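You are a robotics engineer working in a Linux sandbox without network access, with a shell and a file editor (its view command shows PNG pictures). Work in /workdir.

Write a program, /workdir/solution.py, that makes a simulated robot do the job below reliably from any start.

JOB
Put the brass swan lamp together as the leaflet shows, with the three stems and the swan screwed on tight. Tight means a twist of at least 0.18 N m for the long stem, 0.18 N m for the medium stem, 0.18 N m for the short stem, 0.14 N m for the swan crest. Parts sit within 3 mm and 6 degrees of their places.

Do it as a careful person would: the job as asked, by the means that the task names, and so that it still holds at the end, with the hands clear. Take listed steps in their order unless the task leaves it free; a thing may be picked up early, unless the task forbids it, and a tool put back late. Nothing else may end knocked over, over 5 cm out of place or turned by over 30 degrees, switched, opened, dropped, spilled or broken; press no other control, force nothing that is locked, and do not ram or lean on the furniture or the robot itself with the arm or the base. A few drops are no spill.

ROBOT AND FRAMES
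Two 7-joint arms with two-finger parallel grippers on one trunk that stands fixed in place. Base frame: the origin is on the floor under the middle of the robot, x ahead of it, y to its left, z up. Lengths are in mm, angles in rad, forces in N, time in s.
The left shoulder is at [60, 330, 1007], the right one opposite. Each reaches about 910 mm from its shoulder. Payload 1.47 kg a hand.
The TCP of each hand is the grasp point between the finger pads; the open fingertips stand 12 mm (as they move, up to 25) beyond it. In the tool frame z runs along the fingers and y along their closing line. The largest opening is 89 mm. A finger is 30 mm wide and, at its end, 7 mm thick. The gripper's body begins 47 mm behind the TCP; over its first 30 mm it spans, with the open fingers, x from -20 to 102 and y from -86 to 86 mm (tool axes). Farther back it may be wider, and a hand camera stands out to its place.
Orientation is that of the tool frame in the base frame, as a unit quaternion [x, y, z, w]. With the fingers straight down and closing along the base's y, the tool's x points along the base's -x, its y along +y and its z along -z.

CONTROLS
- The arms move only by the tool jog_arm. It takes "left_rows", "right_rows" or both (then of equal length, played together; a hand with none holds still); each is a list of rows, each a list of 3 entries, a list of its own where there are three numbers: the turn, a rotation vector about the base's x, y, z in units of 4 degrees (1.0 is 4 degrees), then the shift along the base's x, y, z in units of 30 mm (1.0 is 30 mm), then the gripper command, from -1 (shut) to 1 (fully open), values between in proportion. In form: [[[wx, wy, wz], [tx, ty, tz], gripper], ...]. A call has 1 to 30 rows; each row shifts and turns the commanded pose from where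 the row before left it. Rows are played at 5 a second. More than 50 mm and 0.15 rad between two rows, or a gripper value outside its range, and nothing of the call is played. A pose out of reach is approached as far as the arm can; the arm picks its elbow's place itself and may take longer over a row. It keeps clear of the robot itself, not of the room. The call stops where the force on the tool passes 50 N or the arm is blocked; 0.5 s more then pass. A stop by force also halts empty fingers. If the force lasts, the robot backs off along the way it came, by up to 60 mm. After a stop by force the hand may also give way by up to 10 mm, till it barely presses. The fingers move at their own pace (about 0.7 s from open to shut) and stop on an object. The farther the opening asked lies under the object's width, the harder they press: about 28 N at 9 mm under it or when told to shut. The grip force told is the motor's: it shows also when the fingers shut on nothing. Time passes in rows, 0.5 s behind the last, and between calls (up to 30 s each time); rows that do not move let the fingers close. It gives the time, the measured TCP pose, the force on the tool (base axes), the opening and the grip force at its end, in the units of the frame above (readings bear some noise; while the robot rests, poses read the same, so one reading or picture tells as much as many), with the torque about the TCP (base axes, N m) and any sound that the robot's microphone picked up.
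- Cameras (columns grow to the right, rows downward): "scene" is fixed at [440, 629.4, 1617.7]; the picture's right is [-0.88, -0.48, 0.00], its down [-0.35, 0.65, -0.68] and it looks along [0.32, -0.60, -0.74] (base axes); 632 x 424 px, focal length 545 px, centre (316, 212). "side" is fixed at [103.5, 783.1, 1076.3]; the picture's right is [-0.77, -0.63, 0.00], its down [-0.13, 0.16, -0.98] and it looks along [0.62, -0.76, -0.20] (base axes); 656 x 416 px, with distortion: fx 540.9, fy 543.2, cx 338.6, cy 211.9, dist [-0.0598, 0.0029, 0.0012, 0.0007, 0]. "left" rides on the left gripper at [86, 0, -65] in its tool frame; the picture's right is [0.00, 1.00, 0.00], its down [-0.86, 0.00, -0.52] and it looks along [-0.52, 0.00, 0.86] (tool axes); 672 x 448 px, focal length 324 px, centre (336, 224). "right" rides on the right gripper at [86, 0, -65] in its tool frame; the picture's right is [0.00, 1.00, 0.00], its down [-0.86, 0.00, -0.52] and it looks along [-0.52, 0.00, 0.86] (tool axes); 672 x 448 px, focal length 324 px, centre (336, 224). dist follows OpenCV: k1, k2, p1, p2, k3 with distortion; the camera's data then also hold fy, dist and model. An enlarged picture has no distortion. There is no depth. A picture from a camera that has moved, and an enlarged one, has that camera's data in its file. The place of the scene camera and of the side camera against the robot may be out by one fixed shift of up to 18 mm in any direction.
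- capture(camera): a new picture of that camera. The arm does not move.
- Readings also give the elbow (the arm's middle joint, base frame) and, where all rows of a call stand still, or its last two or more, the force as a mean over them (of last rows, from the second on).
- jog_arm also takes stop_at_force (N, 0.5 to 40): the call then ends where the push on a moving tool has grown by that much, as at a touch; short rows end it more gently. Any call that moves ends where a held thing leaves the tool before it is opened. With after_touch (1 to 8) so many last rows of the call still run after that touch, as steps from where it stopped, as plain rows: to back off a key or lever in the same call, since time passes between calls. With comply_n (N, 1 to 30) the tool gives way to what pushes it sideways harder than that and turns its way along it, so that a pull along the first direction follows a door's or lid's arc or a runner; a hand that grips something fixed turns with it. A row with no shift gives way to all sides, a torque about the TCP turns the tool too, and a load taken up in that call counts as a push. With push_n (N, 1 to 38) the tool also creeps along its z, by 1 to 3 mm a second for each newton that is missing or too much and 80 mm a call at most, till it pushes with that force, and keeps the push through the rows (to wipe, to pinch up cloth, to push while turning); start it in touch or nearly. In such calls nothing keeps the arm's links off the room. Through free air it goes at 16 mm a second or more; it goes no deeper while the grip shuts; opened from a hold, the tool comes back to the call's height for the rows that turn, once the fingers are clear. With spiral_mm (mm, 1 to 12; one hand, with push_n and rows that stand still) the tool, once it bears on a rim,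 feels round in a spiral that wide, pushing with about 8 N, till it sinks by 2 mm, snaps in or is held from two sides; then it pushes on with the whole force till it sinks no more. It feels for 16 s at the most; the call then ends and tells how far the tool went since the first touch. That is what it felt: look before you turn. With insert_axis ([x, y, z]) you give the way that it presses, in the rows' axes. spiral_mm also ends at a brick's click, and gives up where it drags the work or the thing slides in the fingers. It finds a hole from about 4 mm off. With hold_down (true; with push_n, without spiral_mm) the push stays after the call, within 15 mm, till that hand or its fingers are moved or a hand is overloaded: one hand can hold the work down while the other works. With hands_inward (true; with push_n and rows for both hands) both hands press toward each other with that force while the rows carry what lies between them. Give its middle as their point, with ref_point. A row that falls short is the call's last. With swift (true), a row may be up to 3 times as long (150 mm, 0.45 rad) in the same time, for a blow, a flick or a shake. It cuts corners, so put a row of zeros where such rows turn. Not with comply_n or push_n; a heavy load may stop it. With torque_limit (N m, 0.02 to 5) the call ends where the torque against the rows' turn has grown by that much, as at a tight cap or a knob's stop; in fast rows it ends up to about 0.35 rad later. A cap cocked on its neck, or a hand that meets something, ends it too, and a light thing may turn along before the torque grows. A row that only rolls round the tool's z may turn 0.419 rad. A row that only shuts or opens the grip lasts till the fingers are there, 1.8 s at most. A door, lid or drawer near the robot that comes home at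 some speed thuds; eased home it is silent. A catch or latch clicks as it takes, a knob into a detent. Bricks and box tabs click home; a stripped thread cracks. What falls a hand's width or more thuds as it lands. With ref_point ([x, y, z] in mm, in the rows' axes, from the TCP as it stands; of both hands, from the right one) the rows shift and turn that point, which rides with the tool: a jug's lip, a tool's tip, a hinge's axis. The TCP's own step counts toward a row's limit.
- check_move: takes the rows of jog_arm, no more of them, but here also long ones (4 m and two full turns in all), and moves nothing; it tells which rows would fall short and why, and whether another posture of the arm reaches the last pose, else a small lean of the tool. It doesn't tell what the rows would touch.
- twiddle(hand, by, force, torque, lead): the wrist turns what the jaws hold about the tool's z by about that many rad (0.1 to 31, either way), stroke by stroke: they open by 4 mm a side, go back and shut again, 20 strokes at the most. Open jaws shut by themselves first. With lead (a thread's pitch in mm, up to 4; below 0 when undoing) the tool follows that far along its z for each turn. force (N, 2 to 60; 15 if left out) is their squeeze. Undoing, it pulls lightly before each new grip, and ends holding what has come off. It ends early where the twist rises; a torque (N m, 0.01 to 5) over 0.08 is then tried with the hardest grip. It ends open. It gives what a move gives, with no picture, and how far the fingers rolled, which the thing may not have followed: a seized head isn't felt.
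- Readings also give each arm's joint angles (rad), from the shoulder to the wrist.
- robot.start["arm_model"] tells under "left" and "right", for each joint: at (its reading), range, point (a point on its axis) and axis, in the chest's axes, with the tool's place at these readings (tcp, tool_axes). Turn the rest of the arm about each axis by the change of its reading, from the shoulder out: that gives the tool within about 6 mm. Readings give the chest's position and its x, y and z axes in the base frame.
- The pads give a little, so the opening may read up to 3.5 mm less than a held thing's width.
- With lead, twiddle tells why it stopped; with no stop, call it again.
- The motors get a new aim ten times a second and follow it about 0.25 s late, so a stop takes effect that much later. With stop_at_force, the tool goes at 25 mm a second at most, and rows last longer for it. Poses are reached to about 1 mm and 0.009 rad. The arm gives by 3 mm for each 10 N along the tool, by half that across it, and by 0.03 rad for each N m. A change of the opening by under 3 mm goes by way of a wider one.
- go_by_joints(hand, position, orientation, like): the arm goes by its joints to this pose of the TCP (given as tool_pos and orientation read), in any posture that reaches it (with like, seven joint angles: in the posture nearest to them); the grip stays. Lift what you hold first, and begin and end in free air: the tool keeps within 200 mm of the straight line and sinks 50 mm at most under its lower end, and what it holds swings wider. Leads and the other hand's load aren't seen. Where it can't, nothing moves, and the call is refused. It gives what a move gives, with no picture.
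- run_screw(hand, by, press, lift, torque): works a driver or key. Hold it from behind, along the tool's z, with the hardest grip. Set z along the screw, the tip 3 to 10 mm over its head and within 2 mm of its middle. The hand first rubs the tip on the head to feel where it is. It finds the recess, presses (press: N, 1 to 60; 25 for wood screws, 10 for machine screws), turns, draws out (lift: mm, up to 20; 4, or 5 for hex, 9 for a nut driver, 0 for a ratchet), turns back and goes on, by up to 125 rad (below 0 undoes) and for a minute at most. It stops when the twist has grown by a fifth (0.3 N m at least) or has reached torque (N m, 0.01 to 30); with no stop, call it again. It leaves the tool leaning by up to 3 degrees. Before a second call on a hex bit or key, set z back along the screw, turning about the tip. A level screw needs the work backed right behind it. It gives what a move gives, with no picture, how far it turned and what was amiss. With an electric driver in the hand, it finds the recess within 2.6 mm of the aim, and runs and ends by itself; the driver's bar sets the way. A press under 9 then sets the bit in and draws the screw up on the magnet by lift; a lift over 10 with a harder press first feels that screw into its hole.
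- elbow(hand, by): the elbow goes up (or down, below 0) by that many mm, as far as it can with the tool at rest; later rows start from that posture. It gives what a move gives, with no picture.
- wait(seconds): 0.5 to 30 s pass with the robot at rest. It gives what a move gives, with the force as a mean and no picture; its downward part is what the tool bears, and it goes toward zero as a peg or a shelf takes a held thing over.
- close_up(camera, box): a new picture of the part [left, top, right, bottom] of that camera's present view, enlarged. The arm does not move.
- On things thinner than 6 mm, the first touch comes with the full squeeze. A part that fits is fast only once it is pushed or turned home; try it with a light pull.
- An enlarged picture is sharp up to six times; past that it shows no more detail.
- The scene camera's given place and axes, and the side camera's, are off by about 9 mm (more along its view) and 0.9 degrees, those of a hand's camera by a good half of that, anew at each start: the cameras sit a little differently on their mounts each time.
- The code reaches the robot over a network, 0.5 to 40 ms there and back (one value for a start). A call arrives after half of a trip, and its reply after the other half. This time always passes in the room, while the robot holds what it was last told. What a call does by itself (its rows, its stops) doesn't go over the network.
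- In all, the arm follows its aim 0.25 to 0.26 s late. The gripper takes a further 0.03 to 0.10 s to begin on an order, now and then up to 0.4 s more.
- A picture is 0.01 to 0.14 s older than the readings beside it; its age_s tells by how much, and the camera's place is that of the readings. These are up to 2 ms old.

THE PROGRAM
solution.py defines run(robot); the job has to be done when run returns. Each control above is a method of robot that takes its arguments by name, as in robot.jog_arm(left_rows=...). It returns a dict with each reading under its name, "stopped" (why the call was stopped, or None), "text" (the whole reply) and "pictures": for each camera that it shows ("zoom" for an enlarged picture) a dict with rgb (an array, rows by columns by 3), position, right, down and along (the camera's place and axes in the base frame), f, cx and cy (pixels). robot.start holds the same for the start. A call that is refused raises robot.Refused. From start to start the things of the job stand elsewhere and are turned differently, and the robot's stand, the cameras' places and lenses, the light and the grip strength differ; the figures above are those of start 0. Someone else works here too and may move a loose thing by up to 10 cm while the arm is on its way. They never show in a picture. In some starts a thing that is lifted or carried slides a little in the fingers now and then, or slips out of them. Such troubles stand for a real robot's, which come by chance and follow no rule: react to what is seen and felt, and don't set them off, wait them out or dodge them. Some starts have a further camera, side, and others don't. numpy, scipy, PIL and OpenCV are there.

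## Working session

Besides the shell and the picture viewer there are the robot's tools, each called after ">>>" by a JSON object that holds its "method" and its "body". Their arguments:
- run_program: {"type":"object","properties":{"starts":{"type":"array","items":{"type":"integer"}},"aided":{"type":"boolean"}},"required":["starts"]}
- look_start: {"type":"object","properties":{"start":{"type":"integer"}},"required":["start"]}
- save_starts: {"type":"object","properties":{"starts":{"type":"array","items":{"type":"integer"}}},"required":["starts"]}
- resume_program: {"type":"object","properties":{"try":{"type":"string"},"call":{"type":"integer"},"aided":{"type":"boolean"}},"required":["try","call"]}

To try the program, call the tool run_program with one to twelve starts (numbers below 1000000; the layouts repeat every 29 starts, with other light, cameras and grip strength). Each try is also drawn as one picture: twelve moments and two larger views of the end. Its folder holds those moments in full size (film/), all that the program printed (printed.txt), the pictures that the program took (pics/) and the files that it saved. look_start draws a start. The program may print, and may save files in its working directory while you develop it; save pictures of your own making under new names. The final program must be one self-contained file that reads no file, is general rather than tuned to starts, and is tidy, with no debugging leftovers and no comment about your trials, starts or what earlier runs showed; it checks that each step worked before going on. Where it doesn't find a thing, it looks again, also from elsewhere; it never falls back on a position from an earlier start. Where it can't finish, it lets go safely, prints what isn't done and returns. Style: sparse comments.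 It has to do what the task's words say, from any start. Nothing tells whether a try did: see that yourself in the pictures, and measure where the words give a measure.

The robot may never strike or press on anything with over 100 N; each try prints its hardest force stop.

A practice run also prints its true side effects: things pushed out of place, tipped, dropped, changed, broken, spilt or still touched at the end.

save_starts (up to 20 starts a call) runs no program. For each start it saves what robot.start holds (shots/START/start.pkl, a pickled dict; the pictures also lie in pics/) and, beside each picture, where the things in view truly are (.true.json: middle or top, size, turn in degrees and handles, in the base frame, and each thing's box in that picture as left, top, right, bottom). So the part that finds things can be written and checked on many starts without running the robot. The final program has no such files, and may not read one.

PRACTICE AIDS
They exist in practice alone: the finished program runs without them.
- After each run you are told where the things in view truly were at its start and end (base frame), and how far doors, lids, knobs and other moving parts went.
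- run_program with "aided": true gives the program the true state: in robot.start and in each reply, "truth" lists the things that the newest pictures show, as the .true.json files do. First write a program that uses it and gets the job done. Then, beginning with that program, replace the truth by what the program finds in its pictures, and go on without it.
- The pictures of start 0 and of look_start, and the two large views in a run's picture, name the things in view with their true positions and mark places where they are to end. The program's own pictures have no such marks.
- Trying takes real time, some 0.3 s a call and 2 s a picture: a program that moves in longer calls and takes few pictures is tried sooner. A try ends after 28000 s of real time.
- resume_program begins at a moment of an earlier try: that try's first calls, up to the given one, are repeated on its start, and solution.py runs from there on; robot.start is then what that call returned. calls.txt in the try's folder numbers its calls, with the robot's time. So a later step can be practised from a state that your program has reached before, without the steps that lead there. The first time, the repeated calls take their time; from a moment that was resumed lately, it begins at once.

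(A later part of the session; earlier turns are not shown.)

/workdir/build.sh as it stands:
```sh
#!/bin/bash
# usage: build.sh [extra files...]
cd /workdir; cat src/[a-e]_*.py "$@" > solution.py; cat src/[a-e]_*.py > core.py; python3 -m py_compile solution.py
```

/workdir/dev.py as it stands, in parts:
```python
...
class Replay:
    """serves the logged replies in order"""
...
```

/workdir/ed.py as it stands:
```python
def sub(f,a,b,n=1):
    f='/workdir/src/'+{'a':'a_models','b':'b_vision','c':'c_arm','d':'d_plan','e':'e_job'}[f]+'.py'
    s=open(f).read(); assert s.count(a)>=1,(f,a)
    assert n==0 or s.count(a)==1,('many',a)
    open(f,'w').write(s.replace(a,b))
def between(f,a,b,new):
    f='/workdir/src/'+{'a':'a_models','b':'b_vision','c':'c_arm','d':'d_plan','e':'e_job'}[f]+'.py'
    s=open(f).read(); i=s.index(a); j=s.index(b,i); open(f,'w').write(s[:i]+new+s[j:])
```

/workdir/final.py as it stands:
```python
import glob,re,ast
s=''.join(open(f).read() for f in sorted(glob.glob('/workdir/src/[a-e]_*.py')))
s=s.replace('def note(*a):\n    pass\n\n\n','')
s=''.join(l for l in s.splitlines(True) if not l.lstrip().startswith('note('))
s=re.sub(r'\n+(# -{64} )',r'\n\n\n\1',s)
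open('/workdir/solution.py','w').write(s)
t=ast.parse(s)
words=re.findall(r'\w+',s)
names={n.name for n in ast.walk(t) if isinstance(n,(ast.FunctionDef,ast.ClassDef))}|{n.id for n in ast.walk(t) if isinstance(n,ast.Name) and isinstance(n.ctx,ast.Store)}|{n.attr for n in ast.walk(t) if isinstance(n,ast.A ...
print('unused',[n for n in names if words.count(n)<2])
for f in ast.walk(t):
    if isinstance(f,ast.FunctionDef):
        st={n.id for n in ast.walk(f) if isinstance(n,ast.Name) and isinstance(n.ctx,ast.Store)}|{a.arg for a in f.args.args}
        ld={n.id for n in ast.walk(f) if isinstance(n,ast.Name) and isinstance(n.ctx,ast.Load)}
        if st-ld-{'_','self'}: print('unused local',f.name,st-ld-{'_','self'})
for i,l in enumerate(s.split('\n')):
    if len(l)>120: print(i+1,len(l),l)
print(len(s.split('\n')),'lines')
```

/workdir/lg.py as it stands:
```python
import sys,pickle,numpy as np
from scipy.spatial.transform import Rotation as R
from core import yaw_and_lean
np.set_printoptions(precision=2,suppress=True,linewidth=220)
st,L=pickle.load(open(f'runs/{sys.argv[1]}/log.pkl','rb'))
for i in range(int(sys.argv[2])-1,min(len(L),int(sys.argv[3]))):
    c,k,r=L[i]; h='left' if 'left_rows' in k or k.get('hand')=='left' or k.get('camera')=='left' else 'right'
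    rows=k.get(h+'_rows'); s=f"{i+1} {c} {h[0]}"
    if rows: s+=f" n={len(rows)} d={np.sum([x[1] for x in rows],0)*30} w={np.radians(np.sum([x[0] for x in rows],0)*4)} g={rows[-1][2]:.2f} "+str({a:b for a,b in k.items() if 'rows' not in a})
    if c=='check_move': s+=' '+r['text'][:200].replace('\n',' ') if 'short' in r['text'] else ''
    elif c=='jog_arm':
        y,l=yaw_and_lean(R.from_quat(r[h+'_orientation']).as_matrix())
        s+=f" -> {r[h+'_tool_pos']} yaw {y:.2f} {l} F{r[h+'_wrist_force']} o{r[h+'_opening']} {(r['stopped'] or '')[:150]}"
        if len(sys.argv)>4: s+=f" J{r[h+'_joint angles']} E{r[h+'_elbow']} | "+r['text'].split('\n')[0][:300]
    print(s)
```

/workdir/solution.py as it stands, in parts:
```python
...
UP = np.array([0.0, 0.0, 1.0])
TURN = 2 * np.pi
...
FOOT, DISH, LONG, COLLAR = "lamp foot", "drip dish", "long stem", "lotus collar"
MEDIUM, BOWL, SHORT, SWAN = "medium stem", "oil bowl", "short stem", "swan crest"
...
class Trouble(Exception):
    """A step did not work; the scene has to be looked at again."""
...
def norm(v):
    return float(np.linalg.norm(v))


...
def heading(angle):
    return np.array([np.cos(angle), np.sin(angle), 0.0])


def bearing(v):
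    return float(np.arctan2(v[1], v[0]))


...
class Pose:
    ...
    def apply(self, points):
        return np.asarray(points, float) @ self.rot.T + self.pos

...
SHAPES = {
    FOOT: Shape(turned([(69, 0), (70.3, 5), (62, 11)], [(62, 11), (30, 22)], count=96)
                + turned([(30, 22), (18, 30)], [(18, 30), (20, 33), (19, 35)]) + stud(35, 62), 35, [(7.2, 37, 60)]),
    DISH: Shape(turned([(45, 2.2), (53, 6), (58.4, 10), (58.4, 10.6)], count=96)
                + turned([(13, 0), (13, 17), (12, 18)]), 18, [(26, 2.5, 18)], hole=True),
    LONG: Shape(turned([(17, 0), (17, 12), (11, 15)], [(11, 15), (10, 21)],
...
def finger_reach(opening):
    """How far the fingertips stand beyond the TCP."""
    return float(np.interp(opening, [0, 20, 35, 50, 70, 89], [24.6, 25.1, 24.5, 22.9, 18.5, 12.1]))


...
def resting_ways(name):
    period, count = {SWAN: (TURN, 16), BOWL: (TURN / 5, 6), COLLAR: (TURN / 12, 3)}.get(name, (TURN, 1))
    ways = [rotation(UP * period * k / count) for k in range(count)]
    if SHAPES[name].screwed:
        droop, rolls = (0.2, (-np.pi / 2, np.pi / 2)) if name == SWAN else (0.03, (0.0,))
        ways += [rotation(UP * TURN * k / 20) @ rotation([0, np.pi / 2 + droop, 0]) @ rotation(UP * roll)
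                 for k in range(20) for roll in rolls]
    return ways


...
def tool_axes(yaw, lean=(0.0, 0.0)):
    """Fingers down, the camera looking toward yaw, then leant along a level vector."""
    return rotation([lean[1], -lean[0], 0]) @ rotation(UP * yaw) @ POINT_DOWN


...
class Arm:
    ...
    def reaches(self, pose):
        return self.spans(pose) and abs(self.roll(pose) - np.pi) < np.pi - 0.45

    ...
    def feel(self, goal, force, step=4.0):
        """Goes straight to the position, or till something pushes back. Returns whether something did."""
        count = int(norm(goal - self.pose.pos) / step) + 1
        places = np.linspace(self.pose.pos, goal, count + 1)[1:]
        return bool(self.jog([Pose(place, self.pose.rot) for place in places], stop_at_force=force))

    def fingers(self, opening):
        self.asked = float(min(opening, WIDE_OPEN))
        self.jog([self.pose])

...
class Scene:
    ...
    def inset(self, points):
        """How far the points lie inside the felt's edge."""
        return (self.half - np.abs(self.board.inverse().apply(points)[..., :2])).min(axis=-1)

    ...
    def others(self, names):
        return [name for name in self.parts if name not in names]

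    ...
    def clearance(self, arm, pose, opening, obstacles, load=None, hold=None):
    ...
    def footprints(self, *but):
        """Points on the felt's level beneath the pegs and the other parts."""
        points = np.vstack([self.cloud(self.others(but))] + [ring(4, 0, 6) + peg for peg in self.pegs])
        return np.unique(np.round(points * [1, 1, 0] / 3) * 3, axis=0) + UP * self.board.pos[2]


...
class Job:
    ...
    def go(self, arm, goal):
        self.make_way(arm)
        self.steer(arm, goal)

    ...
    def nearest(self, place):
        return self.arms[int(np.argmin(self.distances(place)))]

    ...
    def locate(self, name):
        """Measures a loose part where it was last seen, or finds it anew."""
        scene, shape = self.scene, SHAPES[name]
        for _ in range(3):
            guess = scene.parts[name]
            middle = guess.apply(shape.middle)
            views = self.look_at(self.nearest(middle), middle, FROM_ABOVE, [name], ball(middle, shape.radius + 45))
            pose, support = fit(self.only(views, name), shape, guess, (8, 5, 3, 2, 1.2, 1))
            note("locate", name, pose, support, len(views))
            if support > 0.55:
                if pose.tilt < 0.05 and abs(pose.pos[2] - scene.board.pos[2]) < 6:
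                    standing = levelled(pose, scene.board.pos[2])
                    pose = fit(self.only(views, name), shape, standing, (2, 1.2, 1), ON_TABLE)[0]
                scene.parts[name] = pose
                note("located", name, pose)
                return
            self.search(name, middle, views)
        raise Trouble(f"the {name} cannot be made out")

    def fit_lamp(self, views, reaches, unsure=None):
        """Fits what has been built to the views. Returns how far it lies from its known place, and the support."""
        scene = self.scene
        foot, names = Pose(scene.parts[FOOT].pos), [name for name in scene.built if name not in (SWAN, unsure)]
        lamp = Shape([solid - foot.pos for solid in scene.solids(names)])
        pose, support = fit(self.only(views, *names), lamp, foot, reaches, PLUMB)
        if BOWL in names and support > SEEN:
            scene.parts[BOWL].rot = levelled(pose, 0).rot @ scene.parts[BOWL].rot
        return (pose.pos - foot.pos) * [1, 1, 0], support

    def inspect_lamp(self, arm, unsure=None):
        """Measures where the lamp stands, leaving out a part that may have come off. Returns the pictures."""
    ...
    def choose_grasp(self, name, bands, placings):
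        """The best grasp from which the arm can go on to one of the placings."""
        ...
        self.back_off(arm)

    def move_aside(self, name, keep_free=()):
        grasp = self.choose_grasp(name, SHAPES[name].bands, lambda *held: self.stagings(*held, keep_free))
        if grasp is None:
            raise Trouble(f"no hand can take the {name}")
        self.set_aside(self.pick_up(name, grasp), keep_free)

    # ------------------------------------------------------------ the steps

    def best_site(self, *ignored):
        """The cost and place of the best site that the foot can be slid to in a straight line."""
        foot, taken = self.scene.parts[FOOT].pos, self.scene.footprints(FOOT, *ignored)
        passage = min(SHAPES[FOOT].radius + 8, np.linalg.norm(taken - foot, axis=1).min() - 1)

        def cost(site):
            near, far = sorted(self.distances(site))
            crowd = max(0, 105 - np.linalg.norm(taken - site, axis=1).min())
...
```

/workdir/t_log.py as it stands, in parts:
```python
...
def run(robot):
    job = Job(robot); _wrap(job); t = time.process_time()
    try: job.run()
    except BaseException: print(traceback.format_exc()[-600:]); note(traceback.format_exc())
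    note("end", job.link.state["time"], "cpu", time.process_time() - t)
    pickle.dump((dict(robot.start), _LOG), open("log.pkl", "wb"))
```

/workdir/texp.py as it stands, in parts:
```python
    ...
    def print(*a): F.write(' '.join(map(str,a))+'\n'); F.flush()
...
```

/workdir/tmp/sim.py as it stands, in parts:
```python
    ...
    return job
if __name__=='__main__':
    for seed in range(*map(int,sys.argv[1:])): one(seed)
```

```bash
cd /workdir && grep -n "" runs/028_start115/notes.txt | grep -v "twist\|stroke" | sed -n 30,75p | cut -c1-260; cat tmp/s0.txt tmp/s1.txt | cut -c1-500; cat show.py
```

```text
30:[122] inhand drip dish <[677.02 247.41 782.23] tilt 0.1 yaw 3> 0.99 [-0.46  0.94  0.04] [-0.11 -0.07  0.31] 25.60 ERR [-0.96 -0.59  0.23] tilt 0 yaw -89.0
31:[128] inhand drip dish <[505.75 146.25 837.43] tilt 0.3 yaw 15> 0.95 [0.14 0.56 0.5 ] [ 0.08 -0.15 -0.08] 25.60 ERR [-0.19 -0.77  0.43] tilt 0 yaw -78.0
32:[130] lampcheck [-3.87 -0.82  0.  ] 0.01
33:[130] missed lamp foot None [505.88 146.42 758.9 ]
34:[138] lamp lamp foot <[513.88 135.22 758.9 ] tilt 0.0 yaw 0> 0.01 left 2 [  8.01 -11.2    0.  ] ERR [-7.12 38.22  0.9 ] tilt 0 yaw -118.0
35:[154] lamp lamp foot <[520.63  96.72 758.9 ] tilt 0.0 yaw 0> 0.49 left 2 [ 0.75  8.3  -0.  ] ERR [-0.37 -0.28  0.9 ] tilt 0 yaw -118.0
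36:[154] TROUBLE the lamp was no longer where it had been
37:[156] inhand drip dish <[547.08 137.47 895.71] tilt 20.4 yaw 108> 0.99 [-0.85  0.03  0.19] [0.1  0.43 0.48] 25.60 ERR [-0.49 -0.73  0.14] tilt 21 yaw 13.0
38:[162] inhand drip dish <[519.79  96.42 836.03] tilt 0.4 yaw 15> 0.99 [ 1.05  0.77 -0.59] [-0.28 -0.36 -0.03] 25.60 ERR [-0.17 -0.54  0.03] tilt 0 yaw -77.0
39:[164] lampcheck [ 0.15 -0.12 -0.  ] 1.00
40:[168] touch drip dish <[520.46  97.26 793.73] tilt 0.4 yaw 15> [-0.04  0.36 -0.17] (1.20, -0.30, -2.50) ERR [0.49 0.2  0.73] tilt 0 yaw -77.0
41:[179] lamp lamp foot <[520.83  96.93 758.9 ] tilt 0.0 yaw 0> 0.86 left 2 [ 0.2   0.21 -0.  ] ERR [-0.17 -0.07  0.9 ] tilt 0 yaw -118.0
42:[179] seated drip dish <[520.35  97.09 793.33] tilt 0.1 yaw 16> 0.99 [-0.47  0.16 -0.56] ERR [0.37 0.1  0.33] tilt 0 yaw -77.0
43:[188] locate long stem <[568.47 279.53 758.38] tilt 0.1 yaw 9> 0.95 2 ERR [-0.54 -0.56  0.38] tilt 0 yaw 9.0
44:[188] located long stem <[568.4  279.52 758.9 ] tilt 0.0 yaw 9> ERR [-0.6  -0.48  0.9 ] tilt 0 yaw 9.0
45:[190] grasp long stem left (2.51, [0. 0.]) 2.61 [-0.   0.  79.2] 54 place (2.62, [-0.  0.]) 3.09
46:[196] confirm long stem <[568.79 279.15 758.9 ] tilt 0.0 yaw 9> 0.90 [ 0.4  -0.38 -0.  ] ERR [-0.2  -0.86  0.9 ] tilt 0 yaw 9.0
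47:[199] confirm long stem <[568.86 279.09 758.89] tilt 0.0 yaw 9> 0.99 [ 0.06 -0.06 -0.  ] ERR [-0.14 -0.91  0.89] tilt 0 yaw 9.0
48:[200] gripped 29.40 (0.10, 1.00, -0.10) [-0.7   0.58 -0.3 ]
49:[203] inhand long stem <[568.71 277.87 784.19] tilt 0.3 yaw 10> 0.97 [-0.5   0.33  0.8 ] [ 0.13 -0.14 -0.72] 29.40 ERR [-0.29 -0.38  0.19] tilt 0 yaw 9.0
50:[209] inhand long stem <[520.74  98.15 832.02] tilt 0.8 yaw 15> 0.90 [ 1.06  0.51 -0.42] [-0.01  0.76  0.26] 29.40 ERR [ 0.17 -0.55  0.02] tilt 0 yaw 14.0
51:[211] lampcheck [-0.04 -0.24 -0.  ] 0.96
52:[218] touch long stem <[521.23  96.77 816.3 ] tilt 0.3 yaw 15> [ 0.43  0.24 -0.6 ] (-0.90, -0.80, -3.40) ERR [0.24 0.01 0.3 ] tilt 0 yaw 14.0
53:[229] lamp lamp foot <[520.76  96.75 758.9 ] tilt 0.0 yaw 0> 0.75 left 2 [-0.07 -0.19 -0.  ] ERR [-0.24 -0.25  0.9 ] tilt 0 yaw -118.0
54:[229] seated long stem <[520.7   96.95 816.19] tilt 0.2 yaw 13> 0.97 [-0.05  0.2  -0.71] ERR [-0.19 -0.14  0.19] tilt 0 yaw 14.0
55:[236] lampcheck [-0.27  0.3  -0.  ] 0.94
72:[275] tightened long stem (0.00, 0.39)
73:[286] lamp lamp foot <[520.54  96.81 758.9 ] tilt 0.0 yaw 0> 0.77 left 2 [-0.22  0.06 -0.  ] ERR [-0.46 -0.19  0.9 ] tilt 0 yaw -118.0
74:[286] seated long stem <[520.57  97.01 811.13] tilt 0.1 yaw -24> 0.99 [ 0.04  0.21 -0.77] ERR [-0.37  0.01  0.13] tilt 0 yaw -2.0
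75:[286] INJECT lotus collar [-38.91 -34.21   0.  ] [520.54  96.81 758.9 ]
76:[294] locate lotus collar <[542.72 336.05 758.01] tilt 0.2 yaw 1> 0.96 2 ERR [-0.3   0.05  0.01] tilt 0 yaw -89.0
77:[294] located lotus collar <[542.71 335.98 758.89] tilt 0.0 yaw 1> ERR [-0.29 -0.02  0.89] tilt 0 yaw -89.0
78:[296] grasp lotus collar left (2.90, [ 0. -0.]) 2.88 [-0.    0.   25.11] 72 place (2.62, [-0. -0.]) 3.18
79:[301] confirm lotus collar <[543.29 335.72 758.88] tilt 0.0 yaw 1> 1.00 [ 0.58 -0.27 -0.01] ERR [ 0.28 -0.28  0.88] tilt 0 yaw -89.0
80:[304] confirm lotus collar <[543.34 335.65 758.87] tilt 0.0 yaw 1> 1.00 [ 0.05 -0.07 -0.01] ERR [ 0.34 -0.35  0.87] tilt 0 yaw -89.0
81:[305] gripped 47.80 (0.00, 0.00, 0.30) [-0.01 -0.38  1.  ]
82:[308] inhand lotus collar <[543.   335.78 782.95] tilt 0.3 yaw 2> 1.00 [-0.4   1.05  0.83] [-0.12 -0.33 -0.61] 47.80 ERR [-0.97 -1.23 -0.05] tilt 0 yaw -89.0
83:[314] inhand lotus collar <[480.59  61.18 920.65] tilt 0.2 yaw -13> 1.00 [0.35 0.81 0.6 ] [-0.12 -0.15 -1.66] 47.70 ERR [-0.39  0.19 -0.35] tilt 0 yaw -103.0
84:[316] lampcheck [-1.09 -0.94  0.  ] 0.02
85:[316] missed long stem None [481.63  62.6  811.9 ]
86:[324] lamp lamp foot <[492.57  57.83 758.9 ] tilt 0.0 yaw 0> 0.03 left 2 [10.95 -4.77 -0.  ] ERR [-28.43 -39.17   0.9 ] tilt 0 yaw -118.0
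87:[326] SOUND (heard: thud)
88:[326] TROUBLE the lotus collar slipped out of the fingers
91:[340] locate lotus collar <[445.94   2.16 759.64] tilt 1.0 yaw -111> 0.10 2 ERR [-23.01   4.26 -16.36] tilt 90 yaw -123.0
92:[340] search lotus collar [441.41  -0.7  773.91] 0
93:[348] search lotus collar [547.72 124.44 773.91] 2
8 8 ok  92s 5
10 10 ok  95s 3
12 12 ok  220s 7
14 14 ok  144s 1
16 16 ok  108s 3
18 18 ok [('views', 'swan crest', 1)] 89s 5
20 20 ok  108s 1
22 22 ok  136s 1
24 24 (['Trying again: no hand can bring the swan crest to the lamp.', 'The lamp is assembled and tight.'], [('views', 'swan crest', 1), ('drop', 'swan crest', array([ 571., -179.,  773.]))], 'lamp', array([586.,  73., 758.])) [('views', 'swan crest', 1)] 321s 3
26 26 ok  104s 3
28 28 ok  215s 9
30 1 ok  106s 5
32 3 ok  103s 3
34 5 ok  138s 6
36 7 ok  108s 7
38 9 ok  105s 4
40 11 ok  84s 2
42 13 ok  85s 1
44 15 ok  73s 1
46 17 ok  118s 3
48 19 ok  95s 3
7 7 ok  139s 8
9 9 ok  149s 5
11 11 ok  104s 4
13 13 ok  197s 8
15 15 ok  76s 1
17 17 ok  88s 2
19 19 ok  130s 3
21 21 ok  114s 2
23 23 ok  93s 1
25 25 ok  106s 4
27 27 ok  117s 6
29 0 ok  83s 3
31 2 ok  106s 5
33 4 ok  116s 3
35 6 ok  121s 3
37 8 ok  77s 1
39 10 ok  68s 1
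41 12 ok  131s 4
43 14 ok  125s 2
45 16 ok  128s 4
47 18 ok [('views', 'swan crest', 1), ('views', 'swan crest', 1)] 90s 4
49 20 ok  107s 4
51 22 ok  152s 8
from dev import *
d=sys.argv[1]; V=log_views(d,list(map(int,sys.argv[2:]))); ims=[]
for v in V:
    tr=truths(v.T)
    if BOWL in tr: tr[BOWL]=tr[BOWL].shifted(tr[BOWL].rot@[0,5.2,0])
    ims+=[overlay(v,[(SHAPES[n],p) for n,p in tr.items()]),maskim(v)]
montage(ims,'tmp/o.png',2 if len(V)<3 else 4,0.8 if len(V)<3 else 0.55)
```

```bash
cd /workdir && python3 - <<'E'
from ed import *
sub('b','''    if SHAPES[name].screwed:
        droop, rolls''','''    if name not in (FOOT, DISH, BOWL):
        droop, rolls''')
sub('e','''    # ------------------------------------------------------------ the steps
''','''    def lay_flat(self, name):
        """Nudges a flat part that stands on its edge, so that it lies down toward free felt."""
        scene, shape, part = self.scene, SHAPES[name], self.scene.parts[name]
        top = part.apply(shape.middle) + UP * (0.6 * shape.radius + finger_reach(0))
        arm, obstacles, pushes = self.nearest(top), scene.obstacles(name), []
        for toward, yaw in itertools.product(bearing(part.rot[:, 2]) + np.array([0, np.pi]), repeat=2):
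            poses = [Pose(top + length * heading(toward), tool_axes(yaw)) for length in (-32, -5, 25)]
            if all(map(arm.reaches, poses)):
                pushes.append((min(scene.clearance(arm, pose, 10, obstacles) for pose in poses), *poses[:2]))
        room, start, end = max(pushes, key=lambda push: push[0], default=(0, None, None))
        if room < 2:
            raise Trouble(f"no hand can lay the {name} flat")
        arm.fingers(10)
        self.go(arm, start)
        arm.feel(end.pos, 4)

    # ------------------------------------------------------------ the steps
''')
sub('e','''        for _ in range(3):
            self.locate(name)
            grasp = self.choose_grasp(name, SHAPES[name].bands[:1], self.scene.seatings)
''','''        for _ in range(3):
            self.locate(name)
            if name == COLLAR and self.scene.parts[name].tilt > 1.2:
                self.lay_flat(name)
                continue
            grasp = self.choose_grasp(name, SHAPES[name].bands[:1], self.scene.seatings)
''')
E
cat > tmp/rp2.py <<'E'
"""replays a logged try with its own solution.py and writes t_resume.py, which restores the job's state"""
import sys,pickle,base64,os
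from dev import Replay
d,stop=sys.argv[1],int(sys.argv[2])
G={'__name__':'x'}; exec(open(f'runs/{d}/solution.py').read(),G); G['note']=lambda *a:None
R=Replay(d,stop); job=G['Job'](R)
try: job.run()
except (StopIteration,RuntimeError) as e: print('stopped',R.i,repr(e))
P=lambda p:(p.pos.tolist(),p.rot.tolist()); sc=job.scene
S=dict(parts={n:P(p) for n,p in sc.parts.items()},built=sc.built,board=P(sc.board),half=sc.half.tolist(),pegs=[p.tolist() for p in sc.pegs],fixed=sc.fixed.round(1).tolist(),done=job.done,
  arms=[dict(mount=P(a.mount),camera=P(a.camera),shoulder=a.shoulder.tolist(),lens={k:a.lens[k] for k in('f','cx','cy')},shape=a.lens['rgb'].shape) for a in job.arms])
open('t_resume.py','w').write(f'''
_S = {S!r}
def _P(p): return Pose(p[0], np.array(p[1]))
def _init(self, link, name):
    s = _S["arms"][name == "right"]
    self.link, self.name, self.side = link, name, 1 if name == "left" else -1
    self.shoulder, self.camera, self.mount = np.array(s["shoulder"]), _P(s["camera"]), _P(s["mount"])
    self.lens = dict(s["lens"], rgb=np.zeros(s["shape"], np.uint8))
    self.asked = max(self.opening, 0); self.load = self.hold = self.grasp = self.exit = None
Arm.__init__ = _init
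def _survey(self):
    sc = self.scene
    sc.parts = {{n: _P(p) for n, p in _S["parts"].items()}}; sc.built = _S["built"]; sc.board = _P(_S["board"])
    sc.half, sc.pegs, sc.fixed = np.array(_S["half"]), list(np.array(_S["pegs"])), np.array(_S["fixed"])
Job.survey = _survey; Job.place_foot = lambda self: None
_add0 = Job.add
Job.add = lambda self, name: None if name in _S["done"] or len(self.done) > len(_S["done"]) else _add0(self, name)
''')
E
./py tmp/rp2.py 028_start115 326; sed -n 322,330p runs/028_start115/calls.txt; ./py lg.py 028_start115 324 328 | cut -c1-200; cat src/[a-e]_*.py t_log.py t_resume.py > solution.py; python3 -m py_compile solution.py
```

```text
Trying again: the lamp was no longer where it had been.
Trying again: the lotus collar slipped out of the fingers.
stopped 326 StopIteration()
322 456.5 s jog_arm
323 457.6 s wait
324 457.6 s close_up
325 458.2 s check_move
326 459.4 s jog_arm
327 460.7 s jog_arm
328 462.1 s jog_arm
329 462.6 s check_move
330 467.6 s jog_arm
324 close_up l
325 check_move l n=9 d=[-35.17 -57.45 162.47] w=[-0.25  0.17  0.  ] g=-1.00 {}
326 jog_arm l n=9 d=[-35.17 -57.45 162.47] w=[-0.25  0.17  0.  ] g=-1.00 {} -> [437.3, -6.8, 982.0] yaw 1.00 [0.16 0.24] F[-0.7, 0.0, 1.2] o0.1 stopped in row 4 (left hand): the held thing left the to
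327 jog_arm l n=1 d=[0. 0. 0.] w=[0. 0. 0.] g=0.62 {} -> [437.2, -6.5, 980.2] yaw 1.00 [0.16 0.24] F[-0.2, -0.1, 0.3] o72.3 
328 jog_arm l n=4 d=[-0.  0. 30.] w=[ 0.  0. -0.] g=0.62 {} -> [437.4, -5.9, 1009.7] yaw 1.00 [0.16 0.24] F[1.0, -1.5, -0.2] o72.3 
```

>>> {"method": "resume_program", "body": {"try": "028_start115", "call": 328, "aided": true}}

```text
start 115: the program ran to its end; ended at 3753 s after 1854 calls; force stops 0; side effects: none; picture: runs/029_start115/film.png
truly, at the start (base frame, mm): lamp foot middle [645.0, 49.0, 789.0], turned -117.0 degrees; drip dish middle [679.0, 248.0, 767.0], turned -89.0 degrees; lotus collar middle [543.0, 336.0, 764.0], turned -89.0 degrees; five-spout oil bowl middle [679.0, -122.0, 769.0], turned -89.0 degrees; long stem middle [569.0, 280.0, 806.0], turned 9.0 degrees; medium stem middle [582.0, 198.0, 801.0], turned 114.0 degrees; short stem middle [511.0, -8.0, 779.0], turned 169.0 degrees; swan crest middle [468.0, -154.0, 785.0], turned 160.0 degrees; green felt board middle [617.0, 67.0, 753.0], turned -89.0 degrees
truly, at the end (base frame, mm): lamp foot middle [521.0, 97.0, 789.0], turned -118.0 degrees; drip dish middle [520.0, 97.0, 802.0], turned -77.0 degrees; lotus collar middle [469.0, -2.0, 782.0], turned -123.0 degrees; five-spout oil bowl middle [679.0, -122.0, 769.0], turned -89.0 degrees; long stem middle [521.0, 97.0, 859.0], turned -2.0 degrees; medium stem middle [582.0, 198.0, 801.0], turned 114.0 degrees; short stem middle [511.0, -8.0, 779.0], turned 169.0 degrees; swan crest middle [468.0, -154.0, 785.0], turned 160.0 degrees
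Trying again: the lotus collar is nowhere in sight.
Trying again: the lotus collar is nowhere in sight.
Trying again: the lotus collar is nowhere in sight.
Trying again: the lotus collar is nowhere in sight.
Trying again: the lotus collar is nowhere in sight.
Trying again: the lotus collar is nowhere in sight.
Stopped: the lotus collar is nowhere in sight. Not done: lotus collar, medium stem, oil bowl, short stem, swan crest.
```

```bash
cd /workdir && head -5 runs/029_start115/notes.txt; ./py show.py 028_start115 336 340 344 348
```

```text
[2] untwist left (1.83, -0.41, -1.96, 1.39, -0.38, 1.59, 0.25)
[3] untwisted (-0.23, 0.21, -0.21, 1.40, 0.04, 1.53, -0.03)
[13] locate lotus collar <[445.93   0.65 763.21] tilt 1.6 yaw -111> 0.10 2 ERR [-23.05   2.83 -12.8 ] tilt 90 yaw -123.0
[13] search lotus collar [441.41  -0.7  773.91] 0
[21] search lotus collar [546.75 124.87 773.91] 2
```

View /workdir/tmp/o.png

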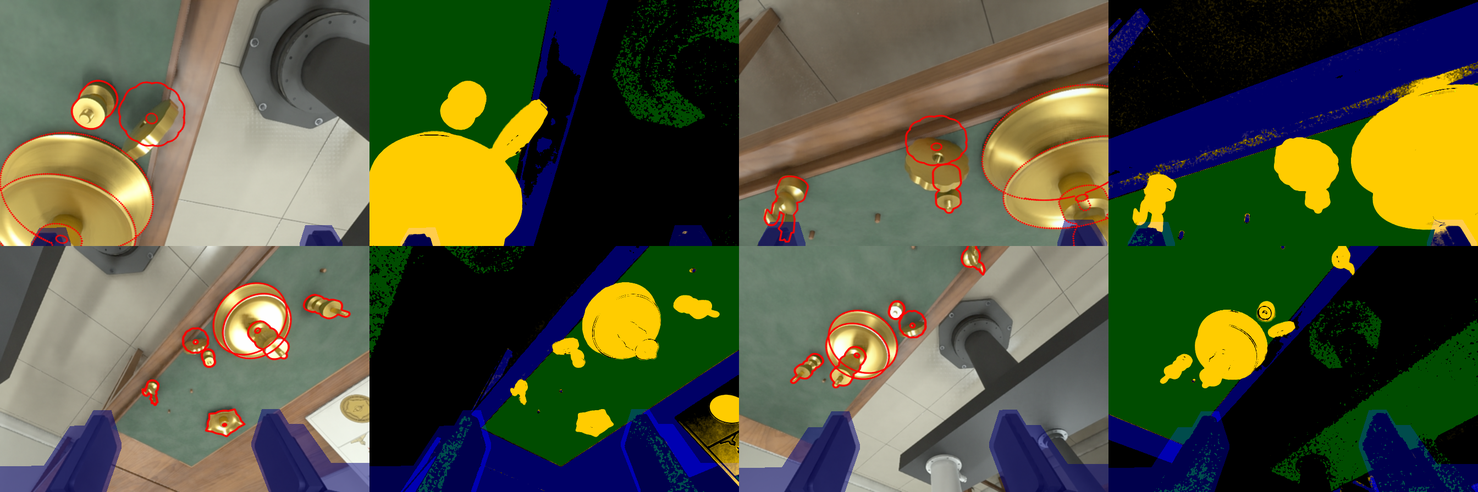

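```bash
cd /workdir && python3 - <<'E'
from ed import *
sub('e','''    def fit_lamp(self, views''','''    def find(self, name):
        """Locates a part. If that fails, the other things are measured anew: it may lie where one of them stood."""
        try:
            self.locate(name)
        except Trouble:
            self.inspect_lamp(self.nearest(self.scene.parts[FOOT].pos))
            for other in self.scene.others([name, *self.scene.built]):
                self.locate(other)
            raise

    def fit_lamp(self, views''')
sub('e','''            self.locate(name)
            if name == COLLAR''','''            self.find(name)
            if name == COLLAR''')
E
cat src/[a-e]_*.py t_log.py t_resume.py > solution.py; echo 'TRIES = 3' >> solution.py; python3 -m py_compile solution.py; cat tmp/s0.txt tmp/s1.txt | grep -vc " ok "; cat tmp/s0.txt tmp/s1.txt | wc -l;  cat tmp/s0.txt tmp/s1.txt | grep -v " ok " | cut -c1-700
```

```text
1
53
24 24 (['Trying again: no hand can bring the swan crest to the lamp.', 'The lamp is assembled and tight.'], [('views', 'swan crest', 1), ('drop', 'swan crest', array([ 571., -179.,  773.]))], 'lamp', array([586.,  73., 758.])) [('views', 'swan crest', 1)] 321s 3
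```

>>> {"method": "resume_program", "body": {"try": "028_start115", "call": 328, "aided": true}}

```text
start 115: the program ran to its end; ended at 1089 s after 368 calls; force stops 0; side effects: none; picture: runs/030_start115/film.png
truly, at the start (base frame, mm): lamp foot middle [645.0, 49.0, 789.0], turned -117.0 degrees; drip dish middle [679.0, 248.0, 767.0], turned -89.0 degrees; lotus collar middle [543.0, 336.0, 764.0], turned -89.0 degrees; five-spout oil bowl middle [679.0, -122.0, 769.0], turned -89.0 degrees; long stem middle [569.0, 280.0, 806.0], turned 9.0 degrees; medium stem middle [582.0, 198.0, 801.0], turned 114.0 degrees; short stem middle [511.0, -8.0, 779.0], turned 169.0 degrees; swan crest middle [468.0, -154.0, 785.0], turned 160.0 degrees; green felt board middle [617.0, 67.0, 753.0], turned -89.0 degrees
truly, at the end (base frame, mm): lamp foot middle [521.0, 97.0, 789.0], turned -118.0 degrees; drip dish middle [520.0, 97.0, 802.0], turned -77.0 degrees; lotus collar middle [469.0, -2.0, 782.0], turned -123.0 degrees; five-spout oil bowl middle [679.0, -122.0, 769.0], turned -89.0 degrees; long stem middle [521.0, 97.0, 859.0], turned -2.0 degrees; medium stem middle [582.0, 198.0, 801.0], turned 114.0 degrees; short stem middle [511.0, -8.0, 779.0], turned 169.0 degrees; swan crest middle [468.0, -154.0, 785.0], turned 160.0 degrees
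Trying again: the lotus collar is nowhere in sight.
Trying again: no hand can lay the lotus collar flat.
Stopped: no hand can lay the lotus collar flat. Not done: lotus collar, medium stem, oil bowl, short stem, swan crest.
```

```bash
cd /workdir && python3 - <<'E'
from ed import *
between('e','''    def lay_flat(self''','''    # ------------------------------------------------------------ the steps''','''    def lay_flat(self, name):
        """Nudges a flat part that stands on its edge, so that it lies down where there is the most free felt."""
        scene, radius, part = self.scene, SHAPES[name].radius, self.scene.parts[name]
        top = part.apply(SHAPES[name].middle) + UP * (0.6 * radius + finger_reach(0))
        arm, obstacles, pushes = self.nearest(top), scene.obstacles(name), []
        for side, quarter in itertools.product((1, -1), range(4)):
            way = side * heading(bearing(part.rot[:, 2]))
            poses = [Pose(top - way * back, tool_axes(bearing(way) + quarter * TURN / 4)) for back in (30, 3)]
            if all(arm.reaches(pose) and scene.clearance(arm, pose, 15, obstacles) > 1.5 for pose in poses):
                spot = top + way * radius
                room = np.linalg.norm((scene.footprints(name) - spot)[:, :2], axis=1).min()
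                pushes.append((min(room, scene.inset(spot)), *poses))
        if not pushes:
            raise Trouble(f"no hand can lay the {name} flat")
        _, start, end = max(pushes, key=lambda push: push[0])
        arm.fingers(15)
        self.go(arm, start)
        arm.feel(end.pos, 4)

''')
E
cat src/[a-e]_*.py t_log.py t_resume.py > solution.py; echo 'TRIES = 4' >> solution.py; python3 -m py_compile solution.py
```

```text
(no output)
```

>>> {"method": "resume_program", "body": {"try": "028_start115", "call": 328, "aided": true}}

```text
start 115: the program ran to its end; ended at 1152 s after 400 calls; force stops 0; side effects: none; picture: runs/031_start115/film.png
truly, at the start (base frame, mm): lamp foot middle [645.0, 49.0, 789.0], turned -117.0 degrees; drip dish middle [679.0, 248.0, 767.0], turned -89.0 degrees; lotus collar middle [543.0, 336.0, 764.0], turned -89.0 degrees; five-spout oil bowl middle [679.0, -122.0, 769.0], turned -89.0 degrees; long stem middle [569.0, 280.0, 806.0], turned 9.0 degrees; medium stem middle [582.0, 198.0, 801.0], turned 114.0 degrees; short stem middle [511.0, -8.0, 779.0], turned 169.0 degrees; swan crest middle [468.0, -154.0, 785.0], turned 160.0 degrees; green felt board middle [617.0, 67.0, 753.0], turned -89.0 degrees
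truly, at the end (base frame, mm): lamp foot middle [521.0, 97.0, 789.0], turned -118.0 degrees; drip dish middle [520.0, 97.0, 802.0], turned -77.0 degrees; lotus collar middle [522.0, 97.0, 892.0], turned 0.0 degrees; five-spout oil bowl middle [679.0, -122.0, 769.0], turned -89.0 degrees; long stem middle [521.0, 97.0, 859.0], turned -2.0 degrees; medium stem middle [582.0, 198.0, 801.0], turned 114.0 degrees; short stem middle [511.0, -8.0, 779.0], turned 169.0 degrees; swan crest middle [468.0, -154.0, 785.0], turned 160.0 degrees
Trying again: the lotus collar is nowhere in sight.
The lamp is assembled and tight.
```

```bash
cd /workdir && grep -v "search" runs/031_start115/notes.txt | tail -22 | cut -c1-220
```

```text
[310] located swan crest <[ 466.85 -153.88  758.9 ] tilt 0.0 yaw 160> ERR [-1.81  0.36  0.66] tilt 0 yaw 160.0
[318] locate oil bowl <[ 684.44 -121.91  758.38] tilt 0.5 yaw 55> 0.95 2 ERR [ 9.61 -2.88  0.42] tilt 0 yaw -89.0
[318] located oil bowl <[ 684.35 -121.84  758.9 ] tilt 0.0 yaw 55> ERR [ 9.59 -2.84  0.9 ] tilt 0 yaw -89.0
[318] TROUBLE the lotus collar is nowhere in sight
[326] locate lotus collar <[450.47   0.6  760.25] tilt 14.3 yaw -123> 0.07 2 ERR [-19.12   3.96 -15.93] tilt 90 yaw -123.0
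[334] locate lotus collar <[473.87  -5.09 781.87] tilt 89.7 yaw -124> 0.81 2 ERR [-0.19  0.12 -0.1 ] tilt 90 yaw -123.0
[334] located lotus collar <[473.87  -5.09 781.87] tilt 89.7 yaw -124> ERR [-0.19  0.12 -0.1 ] tilt 90 yaw -123.0
[347] locate lotus collar <[476.65 -10.04 766.73] tilt 88.2 yaw -161> 0.17 2 ERR [-6.29 11.49 -2.09] tilt 163 yaw -41.0
[355] locate lotus collar <[480.82 -16.75 763.11] tilt 17.4 yaw 21> 0.92 2 ERR [ 0.1  -0.25 -0.17] tilt 163 yaw -41.0
[355] located lotus collar <[480.82 -16.75 763.11] tilt 17.4 yaw 21> ERR [ 0.1  -0.25 -0.17] tilt 163 yaw -41.0
[357] grasp lotus collar right (-3.05, [0.29 0.08]) 2.54 [-4.    0.   25.11] 72 place (-2.36, [-0. -0.]) 3.18
[363] confirm lotus collar <[480.87 -16.48 763.11] tilt 17.4 yaw 20> 0.88 [ 0.05  0.27 -0.  ] ERR [ 0.14  0.02 -0.17] tilt 163 yaw -41.0
[366] confirm lotus collar <[480.99 -16.48 763.11] tilt 17.4 yaw 20> 0.83 [ 0.12  0.   -0.  ] ERR [ 0.26  0.03 -0.17] tilt 163 yaw -41.0
[367] gripped 49.40 (0.20, 0.10, 0.40) [-0.2   0.01  0.65]
[370] inhand lotus collar <[480.7  -17.92 788.36] tilt 16.3 yaw 21> 0.87 [-1.36  0.23  0.66] [-0.34 -1.06 -0.39] 49.40 ERR [-0.92 -0.36 -0.88] tilt 163 yaw -41.0
[376] inhand lotus collar <[518.51  96.56 920.68] tilt 0.5 yaw 60> 0.88 [-0.35  0.19  0.06] [-0.14  0.05 -0.  ] 49.40 ERR [-0.52 -0.48 -1.32] tilt 179 yaw 0.0
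[378] lampcheck [ 0.43  0.55 -0.  ] 0.98
[385] touch lotus collar <[520.79  96.62 893.23] tilt 0.1 yaw 60> [0.43 0.09 6.33] (-0.30, -0.40, -1.50) ERR [-0.22 -1.37 -0.77] tilt 179 yaw 0.0
[386] press [ 0.23 -0.71 -1.67] (0.00, 1.50, 0.80)
[398] lamp lamp foot <[520.59  96.79 758.9 ] tilt 0.0 yaw 0> 0.86 left 2 [ 0.25  0.22 -0.  ] ERR [-0.41 -0.21  0.9 ] tilt 0 yaw -118.0
[398] seated lotus collar <[521.49  96.62 886.02] tilt 0.2 yaw 60> 0.99 [ 0.89 -0.17 -0.88] ERR [-0.53 -0.37  0.02] tilt 180 yaw 0.0
[400] end 1152.10 cpu 71.06
```

```bash
cd /workdir && pkill -f tmp/sim.py; cat tmp/s0.txt tmp/s1.txt | wc -l;  cat tmp/s0.txt tmp/s1.txt | grep -v " ok " | cut -c1-300; ./build.sh; python3 final.py; md5sum solution.py
```

```text
53
24 24 (['Trying again: no hand can bring the swan crest to the lamp.', 'The lamp is assembled and tight.'], [('views', 'swan crest', 1), ('drop', 'swan crest', array([ 571., -179.,  773.]))], 'lamp', array([586.,  73., 758.])) [('views', 'swan crest', 1)] 321s 3
unused ['__matmul__']
1599 lines
27243fe76596e8e21c5c30bd30e7129e  solution.py
```

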